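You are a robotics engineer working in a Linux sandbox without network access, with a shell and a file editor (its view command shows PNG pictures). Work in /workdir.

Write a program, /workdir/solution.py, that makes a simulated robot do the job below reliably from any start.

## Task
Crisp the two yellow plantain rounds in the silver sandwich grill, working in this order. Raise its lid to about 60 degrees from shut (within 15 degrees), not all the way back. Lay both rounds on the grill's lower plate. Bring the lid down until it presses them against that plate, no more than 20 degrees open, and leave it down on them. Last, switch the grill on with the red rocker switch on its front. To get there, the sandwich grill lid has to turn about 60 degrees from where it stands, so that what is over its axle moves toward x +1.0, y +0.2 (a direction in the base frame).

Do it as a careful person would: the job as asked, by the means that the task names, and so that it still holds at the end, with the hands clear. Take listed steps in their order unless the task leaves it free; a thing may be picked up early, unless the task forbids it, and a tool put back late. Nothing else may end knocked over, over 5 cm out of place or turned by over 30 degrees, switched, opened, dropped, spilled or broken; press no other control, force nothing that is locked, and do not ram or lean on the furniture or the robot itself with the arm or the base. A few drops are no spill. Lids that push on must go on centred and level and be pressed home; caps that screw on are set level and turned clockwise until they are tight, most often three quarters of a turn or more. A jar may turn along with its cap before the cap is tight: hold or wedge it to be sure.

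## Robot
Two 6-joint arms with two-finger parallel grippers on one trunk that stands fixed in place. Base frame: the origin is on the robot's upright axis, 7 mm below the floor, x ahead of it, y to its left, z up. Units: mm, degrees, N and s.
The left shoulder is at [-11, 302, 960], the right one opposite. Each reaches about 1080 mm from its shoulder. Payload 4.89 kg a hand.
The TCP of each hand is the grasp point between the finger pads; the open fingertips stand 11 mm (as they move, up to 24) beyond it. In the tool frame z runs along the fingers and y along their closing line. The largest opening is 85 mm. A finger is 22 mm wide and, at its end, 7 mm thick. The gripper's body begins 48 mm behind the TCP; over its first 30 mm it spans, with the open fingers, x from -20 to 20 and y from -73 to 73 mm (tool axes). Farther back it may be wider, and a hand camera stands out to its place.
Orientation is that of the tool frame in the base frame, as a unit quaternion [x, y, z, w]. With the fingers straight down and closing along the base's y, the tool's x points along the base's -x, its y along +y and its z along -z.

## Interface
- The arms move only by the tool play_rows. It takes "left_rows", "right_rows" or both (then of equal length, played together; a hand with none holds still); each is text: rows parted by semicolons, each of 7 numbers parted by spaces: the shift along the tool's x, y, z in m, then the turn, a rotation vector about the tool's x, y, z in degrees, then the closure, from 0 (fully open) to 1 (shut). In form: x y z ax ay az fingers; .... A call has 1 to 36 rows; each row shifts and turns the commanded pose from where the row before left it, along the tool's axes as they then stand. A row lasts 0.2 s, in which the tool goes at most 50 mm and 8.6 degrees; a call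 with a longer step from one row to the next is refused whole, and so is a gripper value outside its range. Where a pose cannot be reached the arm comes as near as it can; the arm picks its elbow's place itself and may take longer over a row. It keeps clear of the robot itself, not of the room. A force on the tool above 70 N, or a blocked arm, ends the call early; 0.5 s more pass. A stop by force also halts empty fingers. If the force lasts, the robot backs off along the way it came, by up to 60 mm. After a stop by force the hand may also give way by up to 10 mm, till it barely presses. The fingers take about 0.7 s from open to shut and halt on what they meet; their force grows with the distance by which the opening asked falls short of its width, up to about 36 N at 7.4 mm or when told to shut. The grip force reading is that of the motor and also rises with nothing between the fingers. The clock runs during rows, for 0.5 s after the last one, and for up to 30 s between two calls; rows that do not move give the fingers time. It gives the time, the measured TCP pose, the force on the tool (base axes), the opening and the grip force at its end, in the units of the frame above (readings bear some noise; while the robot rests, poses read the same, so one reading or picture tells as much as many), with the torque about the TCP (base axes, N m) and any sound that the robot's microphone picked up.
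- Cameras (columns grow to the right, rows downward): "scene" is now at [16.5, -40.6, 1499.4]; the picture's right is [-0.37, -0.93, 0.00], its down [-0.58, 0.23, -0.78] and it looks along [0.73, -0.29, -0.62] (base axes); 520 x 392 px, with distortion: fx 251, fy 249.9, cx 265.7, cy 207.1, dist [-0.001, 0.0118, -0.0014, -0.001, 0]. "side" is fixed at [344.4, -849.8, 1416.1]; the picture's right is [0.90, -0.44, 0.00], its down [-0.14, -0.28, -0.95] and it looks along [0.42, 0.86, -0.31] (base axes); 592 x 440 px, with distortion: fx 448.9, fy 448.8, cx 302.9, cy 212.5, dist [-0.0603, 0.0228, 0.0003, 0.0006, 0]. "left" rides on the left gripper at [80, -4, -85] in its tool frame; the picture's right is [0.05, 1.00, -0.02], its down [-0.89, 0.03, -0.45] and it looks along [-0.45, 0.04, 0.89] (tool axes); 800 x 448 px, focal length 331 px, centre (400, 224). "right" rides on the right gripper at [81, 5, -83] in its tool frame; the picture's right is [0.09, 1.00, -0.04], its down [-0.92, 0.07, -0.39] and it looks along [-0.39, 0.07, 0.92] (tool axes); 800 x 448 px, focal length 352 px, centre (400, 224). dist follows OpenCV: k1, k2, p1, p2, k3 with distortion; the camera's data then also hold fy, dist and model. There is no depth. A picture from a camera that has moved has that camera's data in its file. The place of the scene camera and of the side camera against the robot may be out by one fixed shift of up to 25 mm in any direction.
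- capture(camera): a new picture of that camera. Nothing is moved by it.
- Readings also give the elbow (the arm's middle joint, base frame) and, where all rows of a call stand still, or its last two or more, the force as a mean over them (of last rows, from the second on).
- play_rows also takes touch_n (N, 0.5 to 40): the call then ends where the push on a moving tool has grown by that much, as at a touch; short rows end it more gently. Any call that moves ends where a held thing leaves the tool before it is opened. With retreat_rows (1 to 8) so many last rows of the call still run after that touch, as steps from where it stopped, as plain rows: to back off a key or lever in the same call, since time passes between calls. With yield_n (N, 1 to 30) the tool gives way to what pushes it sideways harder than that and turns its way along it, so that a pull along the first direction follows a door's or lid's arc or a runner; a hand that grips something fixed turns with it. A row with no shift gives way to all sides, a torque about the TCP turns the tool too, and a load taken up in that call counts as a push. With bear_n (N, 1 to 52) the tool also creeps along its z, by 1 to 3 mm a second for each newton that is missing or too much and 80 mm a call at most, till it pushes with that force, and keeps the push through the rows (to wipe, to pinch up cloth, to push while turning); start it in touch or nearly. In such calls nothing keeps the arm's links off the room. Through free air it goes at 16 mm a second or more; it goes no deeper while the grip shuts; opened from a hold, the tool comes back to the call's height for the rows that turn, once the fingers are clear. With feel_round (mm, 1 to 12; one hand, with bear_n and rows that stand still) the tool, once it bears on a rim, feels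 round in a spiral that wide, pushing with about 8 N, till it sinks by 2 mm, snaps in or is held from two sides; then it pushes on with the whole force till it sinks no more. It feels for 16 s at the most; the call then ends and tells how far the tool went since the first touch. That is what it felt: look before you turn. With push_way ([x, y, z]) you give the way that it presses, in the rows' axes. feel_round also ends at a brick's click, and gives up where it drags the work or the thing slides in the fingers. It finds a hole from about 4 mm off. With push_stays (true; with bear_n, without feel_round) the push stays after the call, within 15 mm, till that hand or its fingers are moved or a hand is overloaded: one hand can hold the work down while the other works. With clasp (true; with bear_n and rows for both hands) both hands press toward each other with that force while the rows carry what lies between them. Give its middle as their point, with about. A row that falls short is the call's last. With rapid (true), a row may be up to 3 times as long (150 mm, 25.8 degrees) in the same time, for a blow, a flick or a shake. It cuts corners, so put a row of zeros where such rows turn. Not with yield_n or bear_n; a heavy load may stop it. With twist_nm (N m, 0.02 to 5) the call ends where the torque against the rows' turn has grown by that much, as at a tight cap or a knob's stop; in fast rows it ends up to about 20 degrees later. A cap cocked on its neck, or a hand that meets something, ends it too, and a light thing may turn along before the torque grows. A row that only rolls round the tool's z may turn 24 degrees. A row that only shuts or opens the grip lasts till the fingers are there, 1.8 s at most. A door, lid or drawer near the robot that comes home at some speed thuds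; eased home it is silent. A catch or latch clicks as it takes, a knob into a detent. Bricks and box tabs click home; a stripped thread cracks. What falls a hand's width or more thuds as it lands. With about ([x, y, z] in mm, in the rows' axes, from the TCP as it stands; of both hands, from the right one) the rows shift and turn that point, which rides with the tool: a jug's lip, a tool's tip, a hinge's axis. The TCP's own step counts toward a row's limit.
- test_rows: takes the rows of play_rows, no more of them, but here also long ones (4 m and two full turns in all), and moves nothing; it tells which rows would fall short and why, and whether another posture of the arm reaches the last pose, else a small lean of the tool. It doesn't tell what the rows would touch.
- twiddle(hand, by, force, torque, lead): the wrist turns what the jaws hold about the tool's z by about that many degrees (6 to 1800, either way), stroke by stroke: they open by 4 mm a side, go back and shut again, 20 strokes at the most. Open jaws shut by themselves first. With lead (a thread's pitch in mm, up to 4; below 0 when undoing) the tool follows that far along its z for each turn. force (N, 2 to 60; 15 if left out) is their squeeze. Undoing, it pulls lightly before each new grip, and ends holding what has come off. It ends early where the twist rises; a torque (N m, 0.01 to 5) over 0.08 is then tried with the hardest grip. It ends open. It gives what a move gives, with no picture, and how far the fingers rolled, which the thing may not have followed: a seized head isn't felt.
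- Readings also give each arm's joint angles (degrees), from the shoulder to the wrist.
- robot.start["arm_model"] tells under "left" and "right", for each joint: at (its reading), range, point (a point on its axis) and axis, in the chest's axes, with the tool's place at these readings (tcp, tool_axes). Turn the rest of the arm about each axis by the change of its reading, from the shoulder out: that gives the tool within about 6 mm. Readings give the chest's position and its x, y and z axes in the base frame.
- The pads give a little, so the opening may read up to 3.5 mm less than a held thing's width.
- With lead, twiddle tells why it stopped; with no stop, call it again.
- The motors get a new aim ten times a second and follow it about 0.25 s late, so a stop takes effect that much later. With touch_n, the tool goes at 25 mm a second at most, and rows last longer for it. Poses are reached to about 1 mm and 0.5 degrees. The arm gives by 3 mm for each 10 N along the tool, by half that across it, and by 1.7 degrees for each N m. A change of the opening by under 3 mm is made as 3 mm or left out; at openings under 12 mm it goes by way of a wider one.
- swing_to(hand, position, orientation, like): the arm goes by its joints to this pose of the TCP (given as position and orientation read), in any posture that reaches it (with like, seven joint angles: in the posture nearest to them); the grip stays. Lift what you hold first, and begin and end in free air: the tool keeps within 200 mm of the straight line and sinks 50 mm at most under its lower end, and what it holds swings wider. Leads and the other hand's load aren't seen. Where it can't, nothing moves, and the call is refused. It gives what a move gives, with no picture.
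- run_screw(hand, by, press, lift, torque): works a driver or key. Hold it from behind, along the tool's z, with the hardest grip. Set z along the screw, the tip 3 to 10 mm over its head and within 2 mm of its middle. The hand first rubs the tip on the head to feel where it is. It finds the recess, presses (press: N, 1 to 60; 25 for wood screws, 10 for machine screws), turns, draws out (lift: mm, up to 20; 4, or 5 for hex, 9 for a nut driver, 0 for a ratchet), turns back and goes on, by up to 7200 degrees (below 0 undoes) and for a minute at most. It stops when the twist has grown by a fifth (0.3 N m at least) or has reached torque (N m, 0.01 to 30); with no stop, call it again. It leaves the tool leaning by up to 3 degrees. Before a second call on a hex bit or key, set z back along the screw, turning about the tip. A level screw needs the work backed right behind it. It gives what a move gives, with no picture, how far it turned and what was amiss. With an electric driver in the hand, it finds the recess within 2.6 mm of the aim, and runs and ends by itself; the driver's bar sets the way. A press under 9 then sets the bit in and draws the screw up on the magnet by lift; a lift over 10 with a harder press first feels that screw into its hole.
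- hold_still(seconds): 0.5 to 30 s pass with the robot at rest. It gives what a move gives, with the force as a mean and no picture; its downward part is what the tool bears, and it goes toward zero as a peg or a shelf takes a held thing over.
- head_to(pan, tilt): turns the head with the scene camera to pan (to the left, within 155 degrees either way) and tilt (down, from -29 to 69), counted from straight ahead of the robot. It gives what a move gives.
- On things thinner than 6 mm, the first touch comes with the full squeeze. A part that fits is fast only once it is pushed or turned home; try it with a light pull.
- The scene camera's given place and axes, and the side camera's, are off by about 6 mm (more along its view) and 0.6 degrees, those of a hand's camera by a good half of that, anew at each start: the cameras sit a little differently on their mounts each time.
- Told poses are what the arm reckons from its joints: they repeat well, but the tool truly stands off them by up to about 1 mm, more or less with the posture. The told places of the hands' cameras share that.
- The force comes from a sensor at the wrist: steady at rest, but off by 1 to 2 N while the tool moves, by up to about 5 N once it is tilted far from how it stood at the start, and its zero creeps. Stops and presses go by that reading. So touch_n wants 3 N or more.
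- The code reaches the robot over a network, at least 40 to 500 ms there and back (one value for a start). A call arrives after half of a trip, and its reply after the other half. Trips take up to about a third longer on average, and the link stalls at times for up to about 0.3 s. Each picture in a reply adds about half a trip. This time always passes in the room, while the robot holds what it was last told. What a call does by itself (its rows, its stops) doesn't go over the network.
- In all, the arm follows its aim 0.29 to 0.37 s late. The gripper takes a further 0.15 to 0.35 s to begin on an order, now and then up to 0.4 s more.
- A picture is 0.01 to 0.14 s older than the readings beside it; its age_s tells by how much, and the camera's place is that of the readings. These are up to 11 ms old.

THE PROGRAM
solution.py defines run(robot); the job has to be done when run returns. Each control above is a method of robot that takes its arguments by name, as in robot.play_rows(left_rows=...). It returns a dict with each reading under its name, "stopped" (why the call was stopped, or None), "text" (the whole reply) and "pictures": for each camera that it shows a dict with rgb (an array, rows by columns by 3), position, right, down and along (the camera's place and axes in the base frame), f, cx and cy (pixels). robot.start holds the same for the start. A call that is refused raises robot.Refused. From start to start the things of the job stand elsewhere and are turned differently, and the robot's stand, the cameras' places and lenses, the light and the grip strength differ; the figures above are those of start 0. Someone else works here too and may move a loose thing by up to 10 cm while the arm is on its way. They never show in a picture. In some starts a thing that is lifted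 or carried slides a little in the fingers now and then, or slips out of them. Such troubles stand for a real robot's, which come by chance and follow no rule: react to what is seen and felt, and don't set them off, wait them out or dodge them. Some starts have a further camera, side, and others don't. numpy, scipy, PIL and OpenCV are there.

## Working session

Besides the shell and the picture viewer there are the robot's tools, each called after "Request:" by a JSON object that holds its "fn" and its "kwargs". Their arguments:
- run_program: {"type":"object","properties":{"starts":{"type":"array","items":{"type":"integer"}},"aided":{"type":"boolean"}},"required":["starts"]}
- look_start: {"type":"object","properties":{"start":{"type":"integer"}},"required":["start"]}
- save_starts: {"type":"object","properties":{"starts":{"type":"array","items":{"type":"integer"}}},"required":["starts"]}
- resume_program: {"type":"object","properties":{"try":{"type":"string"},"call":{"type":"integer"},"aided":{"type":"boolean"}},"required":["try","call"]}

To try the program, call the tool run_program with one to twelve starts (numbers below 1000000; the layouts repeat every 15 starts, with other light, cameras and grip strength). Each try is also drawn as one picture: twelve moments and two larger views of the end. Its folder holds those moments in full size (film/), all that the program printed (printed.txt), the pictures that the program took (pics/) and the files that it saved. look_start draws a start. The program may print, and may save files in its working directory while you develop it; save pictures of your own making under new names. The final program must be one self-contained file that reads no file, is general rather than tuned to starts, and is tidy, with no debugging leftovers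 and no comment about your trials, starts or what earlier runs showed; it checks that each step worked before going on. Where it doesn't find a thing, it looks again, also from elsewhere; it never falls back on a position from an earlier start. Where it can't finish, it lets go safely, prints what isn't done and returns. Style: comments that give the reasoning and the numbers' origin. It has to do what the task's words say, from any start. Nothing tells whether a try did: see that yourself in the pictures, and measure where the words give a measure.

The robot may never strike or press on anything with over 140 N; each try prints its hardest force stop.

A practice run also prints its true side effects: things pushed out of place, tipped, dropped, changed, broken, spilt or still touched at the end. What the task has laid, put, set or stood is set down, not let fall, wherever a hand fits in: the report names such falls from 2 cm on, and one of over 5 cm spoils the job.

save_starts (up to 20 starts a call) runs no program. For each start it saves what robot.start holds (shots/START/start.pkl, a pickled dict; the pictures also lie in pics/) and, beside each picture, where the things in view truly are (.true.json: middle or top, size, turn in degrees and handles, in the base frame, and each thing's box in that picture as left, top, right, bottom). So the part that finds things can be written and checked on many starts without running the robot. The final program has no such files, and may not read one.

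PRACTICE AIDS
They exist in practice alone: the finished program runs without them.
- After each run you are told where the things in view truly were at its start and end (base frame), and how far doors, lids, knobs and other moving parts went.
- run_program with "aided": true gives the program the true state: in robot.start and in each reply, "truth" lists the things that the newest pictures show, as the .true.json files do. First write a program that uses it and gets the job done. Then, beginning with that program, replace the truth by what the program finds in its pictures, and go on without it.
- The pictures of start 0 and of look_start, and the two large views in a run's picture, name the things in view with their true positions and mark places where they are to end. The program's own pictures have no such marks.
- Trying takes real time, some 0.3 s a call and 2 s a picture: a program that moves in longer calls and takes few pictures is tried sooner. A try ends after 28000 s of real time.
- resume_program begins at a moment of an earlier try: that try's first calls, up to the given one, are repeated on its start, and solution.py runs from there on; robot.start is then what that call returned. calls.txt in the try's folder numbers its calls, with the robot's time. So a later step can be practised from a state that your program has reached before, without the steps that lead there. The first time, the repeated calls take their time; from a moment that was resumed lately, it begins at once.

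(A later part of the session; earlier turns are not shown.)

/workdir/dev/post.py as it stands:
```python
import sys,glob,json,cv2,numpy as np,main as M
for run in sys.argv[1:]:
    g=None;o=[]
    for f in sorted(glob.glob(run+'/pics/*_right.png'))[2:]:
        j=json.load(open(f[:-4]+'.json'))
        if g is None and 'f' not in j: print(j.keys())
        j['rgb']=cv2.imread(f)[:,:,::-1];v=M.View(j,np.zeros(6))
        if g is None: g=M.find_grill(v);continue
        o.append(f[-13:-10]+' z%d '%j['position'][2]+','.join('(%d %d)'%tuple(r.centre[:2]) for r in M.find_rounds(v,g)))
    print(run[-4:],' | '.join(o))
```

Request:
{"fn": "run_program", "kwargs": {"starts": [9000,9001,9002,9003,9004,9005,9007,9008,9009,9011,9012,9014]}}

```text
start 9000: the program ran to its end; ended at 179 s after 93 calls; force stops 0; side effects: none; picture: runs/025_start9000/film.png
truly, at the start (base frame, mm): sandwich grill lid middle [853.0, -76.0, 1009.0], turned to -0.0 degrees (shut 0.0, open 100.0); fried plantain round middle [703.0, -337.0, 930.0], turned -4.0 degrees; fried plantain round middle [648.0, 21.0, 930.0], turned -90.0 degrees; sandwich grill switch middle [771.0, -177.0, 948.0], turned to -7.0 degrees (shut -7.0, open 7.0); front right burner grate middle [511.0, 275.0, 931.0], turned -86.0 degrees
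truly, at the end (base frame, mm): sandwich grill lid middle [855.0, -76.0, 1020.0], turned to 5.6 degrees (shut 0.0, open 100.0); fried plantain round middle [850.0, -113.0, 990.0], turned 34.0 degrees; sandwich grill plate top [860.0, -75.0, 977.0], turned -80.0 degrees; fried plantain round middle [838.0, -49.0, 990.0], turned -82.0 degrees; sandwich grill switch middle [771.0, -177.0, 947.0], turned to 7.0 degrees (shut -7.0, open 7.0); front right burner grate middle [511.0, 275.0, 931.0], turned -86.0 degrees; front right burner cap middle [511.0, 274.0, 929.0], turned -86.0 degrees; front right burner knob middle [356.0, 213.0, 843.0], turned to 0.0 degrees (shut 0.0, open 190.0); back right burner knob middle [347.0, 300.0, 843.0], turned to 0.0 degrees (shut 0.0, open 190.0)
truly, parts that move: sandwich grill lid turns from 0 (shut) to 100 (open) degrees: -0 at the start, -0 to 60.4 on the way, 5.6 at the end; sandwich grill switch turns from -7 (shut) to 7 (open) degrees: -7 at the start, -7 to 7 on the way, 7 at the end; front right burner knob turns from 0 (shut) to 190 (open) degrees: 0 at the start, 0 to 0 on the way, 0 at the end; back right burner knob turns from 0 (shut) to 190 (open) degrees: 0 at the start, 0 to 0 on the way, 0 at the end; coffee maker switch turns from -7 (shut) to 7 (open) degrees: -7 at the start, -7 to -7 on the way, -7 at the end; coffee maker lid turns from 0 (shut) to 100 (open) degrees: -0 at the start, -0 to -0 on the way, -0 at the end; microwave door turns from 0 (shut) to 100 (open) degrees: 0 at the start, 0 to 0 on the way, 0 at the end
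Done: the lid lies on both rounds at 5 degrees, the lamp is lit.

start 9001: the program ran to its end; ended at 186 s after 110 calls; force stops 0; side effects: none; picture: runs/025_start9001/film.png
truly, at the start (base frame, mm): sandwich grill lid middle [873.0, -200.0, 995.0], turned to -0.0 degrees (shut 0.0, open 100.0); fried plantain round middle [524.0, -381.0, 916.0], turned -39.0 degrees; fried plantain round middle [637.0, -306.0, 916.0], turned 127.0 degrees; sandwich grill switch middle [782.0, -293.0, 933.0], turned to -7.0 degrees (shut -7.0, open 7.0); front right burner grate middle [552.0, 181.0, 917.0], turned -90.0 degrees
truly, at the end (base frame, mm): sandwich grill lid middle [875.0, -200.0, 1006.0], turned to 5.6 degrees (shut 0.0, open 100.0); fried plantain round middle [859.0, -171.0, 976.0], turned -5.0 degrees; sandwich grill plate top [880.0, -199.0, 963.0], turned -85.0 degrees; fried plantain round middle [865.0, -234.0, 976.0], turned 156.0 degrees; sandwich grill switch middle [782.0, -293.0, 933.0], turned to 7.0 degrees (shut -7.0, open 7.0); front right burner grate middle [552.0, 181.0, 917.0], turned -90.0 degrees; front right burner cap middle [552.0, 181.0, 915.0], turned -90.0 degrees; back right burner knob middle [401.0, 218.0, 829.0], turned to 0.0 degrees (shut 0.0, open 190.0); front right burner knob middle [402.0, 131.0, 829.0], turned to 0.0 degrees (shut 0.0, open 190.0)
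truly, parts that move: sandwich grill lid turns from 0 (shut) to 100 (open) degrees: -0 at the start, -0 to 60.2 on the way, 5.6 at the end; sandwich grill switch turns from -7 (shut) to 7 (open) degrees: -7 at the start, -7 to 7 on the way, 7 at the end; back right burner knob turns from 0 (shut) to 190 (open) degrees: 0 at the start, 0 to 0 on the way, 0 at the end; front right burner knob turns from 0 (shut) to 190 (open) degrees: 0 at the start, 0 to 0 on the way, 0 at the end; coffee maker switch turns from -7 (shut) to 7 (open) degrees: -7 at the start, -7 to -7 on the way, -7 at the end; coffee maker lid turns from 0 (shut) to 100 (open) degrees: -0 at the start, -0 to -0 on the way, -0 at the end
Done: the lid lies on both rounds at 5 degrees, the lamp is lit.

start 9002: the program ran to its end; ended at 179 s after 86 calls; force stops 0; side effects: none; picture: runs/025_start9002/film.png
truly, at the start (base frame, mm): sandwich grill lid middle [832.0, -137.0, 1002.0], turned to -0.0 degrees (shut 0.0, open 100.0); fried plantain round middle [473.0, -221.0, 923.0], turned 32.0 degrees; fried plantain round middle [494.0, -380.0, 923.0], turned 156.0 degrees; sandwich grill switch middle [743.0, -232.0, 940.0], turned to -7.0 degrees (shut -7.0, open 7.0); front right burner grate middle [503.0, 226.0, 924.0], turned -89.0 degrees; front right burner cap middle [503.0, 226.0, 922.0], turned -89.0 degrees
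truly, at the end (base frame, mm): sandwich grill lid middle [834.0, -136.0, 1013.0], turned to 5.6 degrees (shut 0.0, open 100.0); fried plantain round middle [819.0, -107.0, 983.0], turned 47.0 degrees; fried plantain round middle [827.0, -173.0, 983.0], turned -168.0 degrees; sandwich grill switch middle [743.0, -232.0, 940.0], turned to 7.0 degrees (shut -7.0, open 7.0); front right burner grate middle [503.0, 226.0, 924.0], turned -89.0 degrees; front right burner cap middle [503.0, 226.0, 922.0], turned -89.0 degrees; front right burner knob middle [354.0, 184.0, 836.0], turned to 0.0 degrees (shut 0.0, open 190.0); back right burner knob middle [351.0, 271.0, 836.0], turned to 0.0 degrees (shut 0.0, open 190.0)
truly, parts that move: sandwich grill lid turns from 0 (shut) to 100 (open) degrees: -0 at the start, -0 to 60.1 on the way, 5.6 at the end; sandwich grill switch turns from -7 (shut) to 7 (open) degrees: -7 at the start, -7 to 7 on the way, 7 at the end; front right burner knob turns from 0 (shut) to 190 (open) degrees: 0 at the start, 0 to 0 on the way, 0 at the end; back right burner knob turns from 0 (shut) to 190 (open) degrees: 0 at the start, 0 to 0 on the way, 0 at the end; coffee maker switch turns from -7 (shut) to 7 (open) degrees: -7 at the start, -7 to -7 on the way, -7 at the end; coffee maker lid turns from 0 (shut) to 100 (open) degrees: -0 at the start, -0 to -0 on the way, -0 at the end
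Done: the lid lies on both rounds at 6 degrees, the lamp is lit.

start 9003: the program ran to its end; ended at 176 s after 99 calls; force stops 0; side effects: none; picture: runs/025_start9003/film.png
truly, at the start (base frame, mm): sandwich grill lid middle [830.0, -136.0, 1011.0], turned to -0.0 degrees (shut 0.0, open 100.0); fried plantain round middle [597.0, -528.0, 933.0], turned 54.0 degrees; fried plantain round middle [611.0, -155.0, 933.0], turned 99.0 degrees; sandwich grill switch middle [744.0, -234.0, 950.0], turned to -7.0 degrees (shut -7.0, open 7.0)
truly, at the end (base frame, mm): sandwich grill lid middle [832.0, -135.0, 1023.0], turned to 5.7 degrees (shut 0.0, open 100.0); fried plantain round middle [818.0, -109.0, 993.0], turned 107.0 degrees; sandwich grill plate top [837.0, -135.0, 980.0], turned -82.0 degrees; fried plantain round middle [827.0, -170.0, 993.0], turned 117.0 degrees; sandwich grill switch middle [744.0, -234.0, 950.0], turned to 7.0 degrees (shut -7.0, open 7.0); front right burner grate middle [490.0, 216.0, 933.0], turned -83.0 degrees; front right burner cap middle [490.0, 216.0, 932.0], turned -83.0 degrees; front right burner knob middle [341.0, 168.0, 846.0], turned to 0.0 degrees (shut 0.0, open 190.0); back right burner knob middle [334.0, 255.0, 846.0], turned to 0.0 degrees (shut 0.0, open 190.0)
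truly, parts that move: sandwich grill lid turns from 0 (shut) to 100 (open) degrees: -0 at the start, -0 to 60.1 on the way, 5.7 at the end; sandwich grill switch turns from -7 (shut) to 7 (open) degrees: -7 at the start, -7 to 7 on the way, 7 at the end; front right burner knob turns from 0 (shut) to 190 (open) degrees: 0 at the start, 0 to 0 on the way, 0 at the end; back right burner knob turns from 0 (shut) to 190 (open) degrees: 0 at the start, 0 to 0 on the way, 0 at the end; coffee maker switch turns from -7 (shut) to 7 (open) degrees: -7 at the start, -7 to -7 on the way, -7 at the end; coffee maker lid turns from 0 (shut) to 100 (open) degrees: -0 at the start, -0 to -0 on the way, -0 at the end; microwave door turns from 0 (shut) to 100 (open) degrees: 0 at the start, 0 to 0 on the way, 0 at the end; left hot plate knob turns from 0 (shut) to 180 (open) degrees: 0 at the start, 0 to 0 on the way, 0 at the end
Done: the lid lies on both rounds at 6 degrees, the lamp is lit.

start 9004: the program ran to its end; ended at 170 s after 96 calls; force stops 0; side effects: none; picture: runs/025_start9004/film.png
truly, at the start (base frame, mm): sandwich grill lid middle [850.0, -135.0, 1003.0], turned to -0.0 degrees (shut 0.0, open 100.0); fried plantain round middle [642.0, -188.0, 925.0], turned 27.0 degrees; fried plantain round middle [506.0, -401.0, 925.0], turned 124.0 degrees; sandwich grill switch middle [763.0, -232.0, 942.0], turned to -7.0 degrees (shut -7.0, open 7.0); front right burner grate middle [517.0, 229.0, 925.0], turned -82.0 degrees; front right burner cap middle [517.0, 229.0, 924.0], turned -82.0 degrees
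truly, at the end (base frame, mm): sandwich grill lid middle [852.0, -135.0, 1014.0], turned to 5.6 degrees (shut 0.0, open 100.0); fried plantain round middle [846.0, -171.0, 984.0], turned 48.0 degrees; sandwich grill plate top [857.0, -134.0, 972.0], turned -83.0 degrees; fried plantain round middle [837.0, -107.0, 984.0], turned 162.0 degrees; sandwich grill switch middle [763.0, -232.0, 941.0], turned to 7.0 degrees (shut -7.0, open 7.0); front right burner grate middle [517.0, 229.0, 925.0], turned -82.0 degrees; front right burner cap middle [517.0, 229.0, 924.0], turned -82.0 degrees; front right burner knob middle [366.0, 177.0, 838.0], turned to 0.0 degrees (shut 0.0, open 190.0); back right burner knob middle [361.0, 264.0, 838.0], turned to 0.0 degrees (shut 0.0, open 190.0)
truly, parts that move: sandwich grill lid turns from 0 (shut) to 100 (open) degrees: -0 at the start, -0 to 60.3 on the way, 5.6 at the end; sandwich grill switch turns from -7 (shut) to 7 (open) degrees: -7 at the start, -7 to 7 on the way, 7 at the end; front right burner knob turns from 0 (shut) to 190 (open) degrees: 0 at the start, 0 to 0 on the way, 0 at the end; back right burner knob turns from 0 (shut) to 190 (open) degrees: 0 at the start, 0 to 0 on the way, 0 at the end; coffee maker switch turns from -7 (shut) to 7 (open) degrees: -7 at the start, -7 to -7 on the way, -7 at the end; coffee maker lid turns from 0 (shut) to 100 (open) degrees: -0 at the start, -0 to -0 on the way, -0 at the end
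Done: the lid lies on both rounds at 5 degrees, the lamp is lit.

start 9005: the program ran to its end; ended at 172 s after 105 calls; force stops 0; side effects: none; picture: runs/025_start9005/film.png
truly, at the start (base frame, mm): sandwich grill lid middle [820.0, -78.0, 1005.0], turned to -0.0 degrees (shut 0.0, open 100.0); fried plantain round middle [677.0, -245.0, 926.0], turned -63.0 degrees; fried plantain round middle [552.0, 24.0, 926.0], turned 24.0 degrees; sandwich grill switch middle [740.0, -181.0, 943.0], turned to -7.0 degrees (shut -7.0, open 7.0); hood light switch middle [644.0, 193.0, 1620.0], turned to -7.0 degrees (shut -7.0, open 7.0); front right burner grate middle [468.0, 261.0, 927.0], turned -83.0 degrees; front right burner cap middle [468.0, 261.0, 925.0], turned -83.0 degrees; hood fan switch middle [636.0, 262.0, 1620.0], turned to -7.0 degrees (shut -7.0, open 7.0)
truly, at the end (base frame, mm): sandwich grill lid middle [822.0, -78.0, 1015.0], turned to 5.5 degrees (shut 0.0, open 100.0); fried plantain round middle [815.0, -114.0, 986.0], turned -33.0 degrees; sandwich grill plate top [827.0, -77.0, 973.0], turned -79.0 degrees; fried plantain round middle [802.0, -53.0, 986.0], turned 27.0 degrees; sandwich grill switch middle [740.0, -181.0, 943.0], turned to 7.0 degrees (shut -7.0, open 7.0); front right burner grate middle [468.0, 261.0, 927.0], turned -83.0 degrees; front right burner cap middle [468.0, 261.0, 925.0], turned -83.0 degrees; front right burner knob middle [317.0, 201.0, 839.0], turned to 0.0 degrees (shut 0.0, open 190.0); back right burner knob middle [306.0, 287.0, 839.0], turned to 0.0 degrees (shut 0.0, open 190.0); hood fan switch middle [636.0, 262.0, 1620.0], turned to -7.0 degrees (shut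 -7.0, open 7.0); hood light switch middle [644.0, 193.0, 1620.0], turned to -7.0 degrees (shut -7.0, open 7.0); back right burner grate middle [703.0, 280.0, 927.0], turned -82.0 degrees
truly, parts that move: sandwich grill lid turns from 0 (shut) to 100 (open) degrees: -0 at the start, -0 to 59.9 on the way, 5.5 at the end; sandwich grill switch turns from -7 (shut) to 7 (open) degrees: -7 at the start, -7 to 7 on the way, 7 at the end; hood light switch turns from -7 (shut) to 7 (open) degrees: -7 at the start, -7 to -7 on the way, -7 at the end; hood fan switch turns from -7 (shut) to 7 (open) degrees: -7 at the start, -7 to -7 on the way, -7 at the end; front right burner knob turns from 0 (shut) to 190 (open) degrees: 0 at the start, 0 to 0 on the way, 0 at the end; back right burner knob turns from 0 (shut) to 190 (open) degrees: 0 at the start, 0 to 0 on the way, 0 at the end; coffee maker switch turns from -7 (shut) to 7 (open) degrees: -7 at the start, -7 to -7 on the way, -7 at the end; coffee maker lid turns from 0 (shut) to 100 (open) degrees: -0 at the start, -0 to -0 on the way, -0 at the end
Done: the lid lies on both rounds at 5 degrees, the lamp is lit.

start 9007: the program ran to its end; ended at 200 s after 103 calls; force stops 0; side effects: none; picture: runs/025_start9007/film.png
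truly, at the start (base frame, mm): sandwich grill lid middle [860.0, -157.0, 1006.0], turned to -0.0 degrees (shut 0.0, open 100.0); fried plantain round middle [489.0, -271.0, 928.0], turned 170.0 degrees; fried plantain round middle [595.0, -1.0, 928.0], turned -28.0 degrees; sandwich grill switch middle [766.0, -247.0, 945.0], turned to -7.0 degrees (shut -7.0, open 7.0)
truly, at the end (base frame, mm): sandwich grill lid middle [862.0, -157.0, 1017.0], turned to 5.5 degrees (shut 0.0, open 100.0); fried plantain round middle [849.0, -131.0, 988.0], turned -172.0 degrees; sandwich grill plate top [867.0, -156.0, 975.0], turned -87.0 degrees; fried plantain round middle [851.0, -194.0, 988.0], turned -27.0 degrees; sandwich grill switch middle [766.0, -247.0, 945.0], turned to 7.0 degrees (shut -7.0, open 7.0); front right burner grate middle [559.0, 228.0, 928.0], turned -91.0 degrees; front right burner cap middle [559.0, 228.0, 927.0], turned -91.0 degrees; front right burner knob middle [401.0, 190.0, 841.0], turned to 0.0 degrees (shut 0.0, open 190.0); back right burner knob middle [402.0, 277.0, 841.0], turned to 0.0 degrees (shut 0.0, open 190.0)
truly, parts that move: sandwich grill lid turns from 0 (shut) to 100 (open) degrees: -0 at the start, -0 to 60 on the way, 5.5 at the end; sandwich grill switch turns from -7 (shut) to 7 (open) degrees: -7 at the start, -7 to 7 on the way, 7 at the end; front right burner knob turns from 0 (shut) to 190 (open) degrees: 0 at the start, 0 to 0 on the way, 0 at the end; back right burner knob turns from 0 (shut) to 190 (open) degrees: 0 at the start, 0 to 0 on the way, 0 at the end; coffee maker switch turns from -7 (shut) to 7 (open) degrees: -7 at the start, -7 to -7 on the way, -7 at the end; coffee maker lid turns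 from 0 (shut) to 100 (open) degrees: -0 at the start, -0 to -0 on the way, -0 at the end
Done: the lid lies on both rounds at 5 degrees, the lamp is lit.

start 9008: the program ran to its end; ended at 187 s after 103 calls; force stops 0; side effects: none; picture: runs/025_start9008/film.png
truly, at the start (base frame, mm): sandwich grill lid middle [851.0, -112.0, 1007.0], turned to -0.0 degrees (shut 0.0, open 100.0); fried plantain round middle [635.0, -559.0, 928.0], turned 13.0 degrees; fried plantain round middle [587.0, -368.0, 928.0], turned 145.0 degrees; sandwich grill switch middle [768.0, -213.0, 945.0], turned to -7.0 degrees (shut -7.0, open 7.0); hood fan switch middle [674.0, 232.0, 1622.0], turned to -7.0 degrees (shut -7.0, open 7.0)
truly, at the end (base frame, mm): sandwich grill lid middle [853.0, -112.0, 1018.0], turned to 5.7 degrees (shut 0.0, open 100.0); fried plantain round middle [850.0, -148.0, 988.0], turned 72.0 degrees; sandwich grill plate top [858.0, -111.0, 975.0], turned -80.0 degrees; fried plantain round middle [837.0, -86.0, 988.0], turned 180.0 degrees; sandwich grill switch middle [768.0, -213.0, 945.0], turned to 7.0 degrees (shut -7.0, open 7.0); front right burner grate middle [505.0, 231.0, 929.0], turned -82.0 degrees; front right burner cap middle [505.0, 231.0, 927.0], turned -82.0 degrees; front right burner knob middle [354.0, 177.0, 841.0], turned to 0.0 degrees (shut 0.0, open 190.0); back right burner knob middle [345.0, 264.0, 841.0], turned to 0.0 degrees (shut 0.0, open 190.0)
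truly, parts that move: sandwich grill lid turns from 0 (shut) to 100 (open) degrees: -0 at the start, -0 to 60.3 on the way, 5.7 at the end; sandwich grill switch turns from -7 (shut) to 7 (open) degrees: -7 at the start, -7 to 7 on the way, 7 at the end; hood fan switch turns from -7 (shut) to 7 (open) degrees: -7 at the start, -7 to -7 on the way, -7 at the end; front right burner knob turns from 0 (shut) to 190 (open) degrees: 0 at the start, 0 to 0 on the way, 0 at the end; back right burner knob turns from 0 (shut) to 190 (open) degrees: 0 at the start, 0 to 0 on the way, 0 at the end; coffee maker switch turns from -7 (shut) to 7 (open) degrees: -7 at the start, -7 to -7 on the way, -7 at the end; coffee maker lid turns from 0 (shut) to 100 (open) degrees: -0 at the start, -0 to -0 on the way, -0 at the end; microwave door turns from 0 (shut) to 100 (open) degrees: 0 at the start, 0 to 0 on the way, 0 at the end
Done: the lid lies on both rounds at 6 degrees, the lamp is lit.

start 9009: the program ran to its end; ended at 173 s after 106 calls; force stops 0; side effects: none; picture: runs/025_start9009/film.png
truly, at the start (base frame, mm): sandwich grill lid middle [835.0, -139.0, 999.0], turned to -0.0 degrees (shut 0.0, open 100.0); fried plantain round middle [507.0, -275.0, 920.0], turned 115.0 degrees; fried plantain round middle [576.0, -265.0, 920.0], turned -81.0 degrees; sandwich grill switch middle [741.0, -229.0, 938.0], turned to -7.0 degrees (shut -7.0, open 7.0); front right burner grate middle [530.0, 252.0, 921.0], turned -93.0 degrees; front right burner cap middle [530.0, 252.0, 919.0], turned -93.0 degrees
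truly, at the end (base frame, mm): sandwich grill lid middle [837.0, -139.0, 1010.0], turned to 5.7 degrees (shut 0.0, open 100.0); fried plantain round middle [824.0, -112.0, 980.0], turned 135.0 degrees; sandwich grill plate top [842.0, -139.0, 967.0], turned -87.0 degrees; fried plantain round middle [827.0, -174.0, 980.0], turned -60.0 degrees; sandwich grill switch middle [741.0, -229.0, 937.0], turned to 7.0 degrees (shut -7.0, open 7.0); front right burner grate middle [530.0, 252.0, 921.0], turned -93.0 degrees; front right burner cap middle [530.0, 252.0, 919.0], turned -93.0 degrees; front right burner knob middle [376.0, 208.0, 833.0], turned to 0.0 degrees (shut 0.0, open 190.0); back right burner knob middle [378.0, 295.0, 833.0], turned to 0.0 degrees (shut 0.0, open 190.0)
truly, parts that move: sandwich grill lid turns from 0 (shut) to 100 (open) degrees: -0 at the start, -0 to 59.9 on the way, 5.7 at the end; sandwich grill switch turns from -7 (shut) to 7 (open) degrees: -7 at the start, -7 to 7 on the way, 7 at the end; front right burner knob turns from 0 (shut) to 190 (open) degrees: 0 at the start, 0 to 0 on the way, 0 at the end; back right burner knob turns from 0 (shut) to 190 (open) degrees: 0 at the start, 0 to 0 on the way, 0 at the end; coffee maker switch turns from -7 (shut) to 7 (open) degrees: -7 at the start, -7 to -7 on the way, -7 at the end; coffee maker lid turns from 0 (shut) to 100 (open) degrees: -0 at the start, -0 to -0 on the way, -0 at the end
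Done: the lid lies on both rounds at 6 degrees, the lamp is lit.

start 9011: the program ran to its end; ended at 211 s after 124 calls; force stops 0; side effects: none; picture: runs/025_start9011/film.png
truly, at the start (base frame, mm): sandwich grill lid middle [805.0, -262.0, 998.0], turned to -0.0 degrees (shut 0.0, open 100.0); fried plantain round middle [468.0, -524.0, 919.0], turned 177.0 degrees; fried plantain round middle [592.0, -519.0, 919.0], turned 65.0 degrees; sandwich grill switch middle [702.0, -342.0, 936.0], turned to -7.0 degrees (shut -7.0, open 7.0)
truly, at the end (base frame, mm): sandwich grill lid middle [807.0, -262.0, 1009.0], turned to 5.6 degrees (shut 0.0, open 100.0); fried plantain round middle [793.0, -296.0, 979.0], turned -118.0 degrees; sandwich grill plate top [812.0, -262.0, 966.0], turned -93.0 degrees; fried plantain round middle [795.0, -232.0, 979.0], turned 108.0 degrees; sandwich grill switch middle [703.0, -342.0, 936.0], turned to 7.0 degrees (shut -7.0, open 7.0); front right burner grate middle [541.0, 152.0, 920.0], turned -97.0 degrees; front right burner cap middle [541.0, 152.0, 918.0], turned -97.0 degrees; back right burner knob middle [391.0, 214.0, 832.0], turned to 0.0 degrees (shut 0.0, open 190.0); front right burner knob middle [381.0, 128.0, 832.0], turned to 0.0 degrees (shut 0.0, open 190.0); oven dial middle [407.0, 353.0, 828.0], turned to 0.0 degrees (shut 0.0, open 280.0)
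truly, parts that move: sandwich grill lid turns from 0 (shut) to 100 (open) degrees: -0 at the start, -0 to 59.7 on the way, 5.6 at the end; sandwich grill switch turns from -7 (shut) to 7 (open) degrees: -7 at the start, -7 to 7 on the way, 7 at the end; back right burner knob turns from 0 (shut) to 190 (open) degrees: 0 at the start, 0 to 0 on the way, 0 at the end; front right burner knob turns from 0 (shut) to 190 (open) degrees: 0 at the start, 0 to 0 on the way, 0 at the end; oven dial turns from 0 (shut) to 280 (open) degrees: 0 at the start, 0 to 0 on the way, 0 at the end; coffee maker switch turns from -7 (shut) to 7 (open) degrees: -7 at the start, -7 to -7 on the way, -7 at the end; coffee maker lid turns from 0 (shut) to 100 (open) degrees: -0 at the start, -0 to -0 on the way, -0 at the end; microwave door turns from 0 (shut) to 100 (open) degrees: 0 at the start, 0 to 0 on the way, 0 at the end
Done: the lid lies on both rounds at 5 degrees, the lamp is lit.

start 9012: the program ran to its end; ended at 166 s after 99 calls; force stops 0; side effects: none; picture: runs/025_start9012/film.png
truly, at the start (base frame, mm): sandwich grill lid middle [808.0, -213.0, 1004.0], turned to -0.0 degrees (shut 0.0, open 100.0); fried plantain round middle [561.0, -356.0, 926.0], turned -32.0 degrees; fried plantain round middle [583.0, -193.0, 926.0], turned -72.0 degrees; sandwich grill switch middle [710.0, -299.0, 943.0], turned to -7.0 degrees (shut -7.0, open 7.0); hood fan switch middle [689.0, 155.0, 1620.0], turned to -7.0 degrees (shut -7.0, open 7.0)
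truly, at the end (base frame, mm): sandwich grill lid middle [810.0, -213.0, 1015.0], turned to 5.6 degrees (shut 0.0, open 100.0); fried plantain round middle [796.0, -183.0, 986.0], turned -3.0 degrees; fried plantain round middle [799.0, -249.0, 986.0], turned -61.0 degrees; sandwich grill switch middle [710.0, -299.0, 943.0], turned to 7.0 degrees (shut -7.0, open 7.0); front right burner grate middle [524.0, 184.0, 926.0], turned -94.0 degrees; front right burner cap middle [524.0, 184.0, 925.0], turned -94.0 degrees; back right burner knob middle [369.0, 240.0, 839.0], turned to 0.0 degrees (shut 0.0, open 190.0); front right burner knob middle [364.0, 153.0, 839.0], turned to 0.0 degrees (shut 0.0, open 190.0)
truly, parts that move: sandwich grill lid turns from 0 (shut) to 100 (open) degrees: -0 at the start, -0 to 60.1 on the way, 5.6 at the end; sandwich grill switch turns from -7 (shut) to 7 (open) degrees: -7 at the start, -7 to 7 on the way, 7 at the end; hood fan switch turns from -7 (shut) to 7 (open) degrees: -7 at the start, -7 to -7 on the way, -7 at the end; back right burner knob turns from 0 (shut) to 190 (open) degrees: 0 at the start, 0 to 0 on the way, 0 at the end; front right burner knob turns from 0 (shut) to 190 (open) degrees: 0 at the start, 0 to 0 on the way, 0 at the end; coffee maker switch turns from -7 (shut) to 7 (open) degrees: -7 at the start, -7 to -7 on the way, -7 at the end; coffee maker lid turns from 0 (shut) to 100 (open) degrees: -0 at the start, -0 to -0 on the way, -0 at the end
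Done: the lid lies on both rounds at 5 degrees, the lamp is lit.

start 9014: the program ran to its end; ended at 168 s after 95 calls; force stops 0; side effects: none; picture: runs/025_start9014/film.png
truly, at the start (base frame, mm): sandwich grill lid middle [883.0, -144.0, 994.0], turned to -0.0 degrees (shut 0.0, open 100.0); fried plantain round middle [748.0, -554.0, 916.0], turned 117.0 degrees; fried plantain round middle [718.0, -401.0, 916.0], turned -8.0 degrees; sandwich grill switch middle [799.0, -243.0, 933.0], turned to -7.0 degrees (shut -7.0, open 7.0); hood light switch middle [716.0, 133.0, 1610.0], turned to -7.0 degrees (shut -7.0, open 7.0); hood fan switch middle [710.0, 203.0, 1610.0], turned to -7.0 degrees (shut -7.0, open 7.0)
truly, at the end (base frame, mm): sandwich grill lid middle [885.0, -143.0, 1005.0], turned to 5.6 degrees (shut 0.0, open 100.0); fried plantain round middle [877.0, -179.0, 975.0], turned 173.0 degrees; sandwich grill plate top [890.0, -143.0, 963.0], turned -81.0 degrees; fried plantain round middle [869.0, -115.0, 976.0], turned 35.0 degrees; sandwich grill switch middle [799.0, -243.0, 933.0], turned to 7.0 degrees (shut -7.0, open 7.0); front right burner grate middle [532.0, 214.0, 916.0], turned -97.0 degrees; front right burner cap middle [532.0, 214.0, 915.0], turned -97.0 degrees; back right burner knob middle [382.0, 239.0, 829.0], turned to 0.0 degrees (shut 0.0, open 190.0); front right burner knob middle [389.0, 153.0, 829.0], turned to 0.0 degrees (shut 0.0, open 190.0)
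truly, parts that move: sandwich grill lid turns from 0 (shut) to 100 (open) degrees: -0 at the start, -0 to 59.9 on the way, 5.6 at the end; sandwich grill switch turns from -7 (shut) to 7 (open) degrees: -7 at the start, -7 to 7 on the way, 7 at the end; hood light switch turns from -7 (shut) to 7 (open) degrees: -7 at the start, -7 to -7 on the way, -7 at the end; hood fan switch turns from -7 (shut) to 7 (open) degrees: -7 at the start, -7 to -7 on the way, -7 at the end; back right burner knob turns from 0 (shut) to 190 (open) degrees: 0 at the start, 0 to 0 on the way, 0 at the end; front right burner knob turns from 0 (shut) to 190 (open) degrees: 0 at the start, 0 to 0 on the way, 0 at the end; coffee maker switch turns from -7 (shut) to 7 (open) degrees: -7 at the start, -7 to -7 on the way, -7 at the end; coffee maker lid turns from 0 (shut) to 100 (open) degrees: -0 at the start, -0 to -0 on the way, -0 at the end
Done: the lid lies on both rounds at 5 degrees, the lamp is lit.
```

```bash
cd /workdir && cmp solution.py dev/main.py && cmp solution.py runs/025_start9014/solution.py && echo same; for r in runs/025_*; do echo -n "${r##*start}:$(grep -c capture $r/calls.txt) "; done; echo; cd dev; for r in ../runs/025_*; do [ $(grep -c capture $r/calls.txt) -gt 19 ] && python3 post.py $r; done; for r in ../runs/025_*; do echo -n "${r##*start} "; awk '/capture/{printf "%d ",n;n=0} /play_rows/{n++}' $r/calls.txt; echo; done
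```

```text
same
9000:19 9001:23 9002:19 9003:19 9004:19 9005:23 9007:19 9008:23 9009:19 9011:24 9012:19 9014:19 
9001 018 z1338 (527 -379),(640 -303) | 020 z1072 (526 -380),(640 -304) | 023 z1007 (561 -374) | 026 z1094  | 029 z1337 (640 -304),(586 -370) | 031 z1073 (585 -371),(639 -305) | 033 z1007 (584 -371),(638 -305) | 056 z997 (638 -305) | 058 z1039  | 065 z1094 (860 -167) | 068 z1338 (861 -167),(640 -303) | 070 z1071 (640 -305) | 072 z1007 (639 -305) | 099 z995  | 102 z1037 (858 -169) | 108 z1094 (860 -167),(866 -231) | 118 z1088  | 133 z1089 
9005 018 z1336 (677 -243),(552 24) | 020 z1077 (554 27) | 023 z1013 (553 27) | 040 z1002  | 043 z1045  | 049 z1100 (804 -48) | 052 z1335 (677 -243) | 054 z1078 (805 -50),(680 -242) | 056 z1013 (631 -269) | 060 z1101 (804 -47) | 062 z1334 (598 -286) | 065 z1079 (601 -285),(807 -48) | 067 z1013 (600 -285) | 094 z1002  | 097 z1044 (803 -49) | 103 z1102 (816 -108),(804 -47) | 113 z1095  | 127 z1096 
9008 018 z1342 (633 -558),(587 -367) | 020 z1089 (587 -368),(633 -557) | 023 z1023 (528 -375) | 026 z1110  | 029 z1340 (633 -558),(528 -375) | 031 z1089 (632 -557),(529 -375) | 033 z1022 (528 -375),(631 -557) | 053 z1012  | 056 z1056  | 062 z1111 (838 -84) | 065 z1340 (841 -84),(633 -558) | 067 z1089 (633 -559) | 070 z1023 (633 -559) | 094 z1012  | 097 z1056  | 103 z1110 (851 -147),(839 -84) | 113 z1104  | 125 z1106 
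9011 018 z1337 (465 -526),(590 -521) | 020 z1074 (465 -524),(589 -518) | 023 z1008 (466 -524),(590 -518) | 043 z998  | 051 z1095  | 053 z1334 (464 -526),(590 -521) | 056 z1074 (590 -518) | 058 z1007 (590 -518) | 081 z998  | 083 z1040  | 090 z1095 (794 -232) | 092 z1335 (464 -526),(792 -233) | 095 z1074 (464 -522) | 097 z1008 (464 -522) | 121 z998  | 123 z1039 (793 -232) | 129 z1095 (792 -297),(794 -233) | 139 z1090  | 151 z1091 
9000 1 1 1 2 2 1 1 1 15 1 4 1 1 1 17 1 4 7 10 
9001 1 1 1 2 2 1 1 1 2 1 1 1 17 1 4 1 1 1 21 1 4 7 12 
9002 1 1 1 2 2 1 1 1 11 1 4 1 1 1 15 1 4 7 9 
9003 1 1 1 2 2 1 1 1 23 1 4 1 1 1 17 1 4 7 8 
9004 1 1 1 2 2 1 1 1 19 1 4 1 1 1 15 1 4 7 11 
9005 1 1 1 2 2 1 1 1 13 1 4 1 1 1 2 1 1 1 21 1 4 7 11 
9007 1 1 1 2 2 1 1 1 21 1 4 1 1 1 21 1 4 7 10 
9008 1 1 1 2 2 1 1 1 2 1 1 1 15 1 4 1 1 1 19 1 4 7 9 
9009 1 1 1 2 2 1 1 1 25 1 4 1 1 1 21 1 4 7 9 
9011 1 1 1 2 2 1 1 1 15 5 1 1 1 17 1 4 1 1 1 19 1 4 7 9 
9012 1 1 1 2 2 1 1 1 17 1 4 1 1 1 21 1 4 7 10 
9014 1 1 1 2 2 1 1 1 11 1 4 1 1 1 23 1 4 7 10 
```

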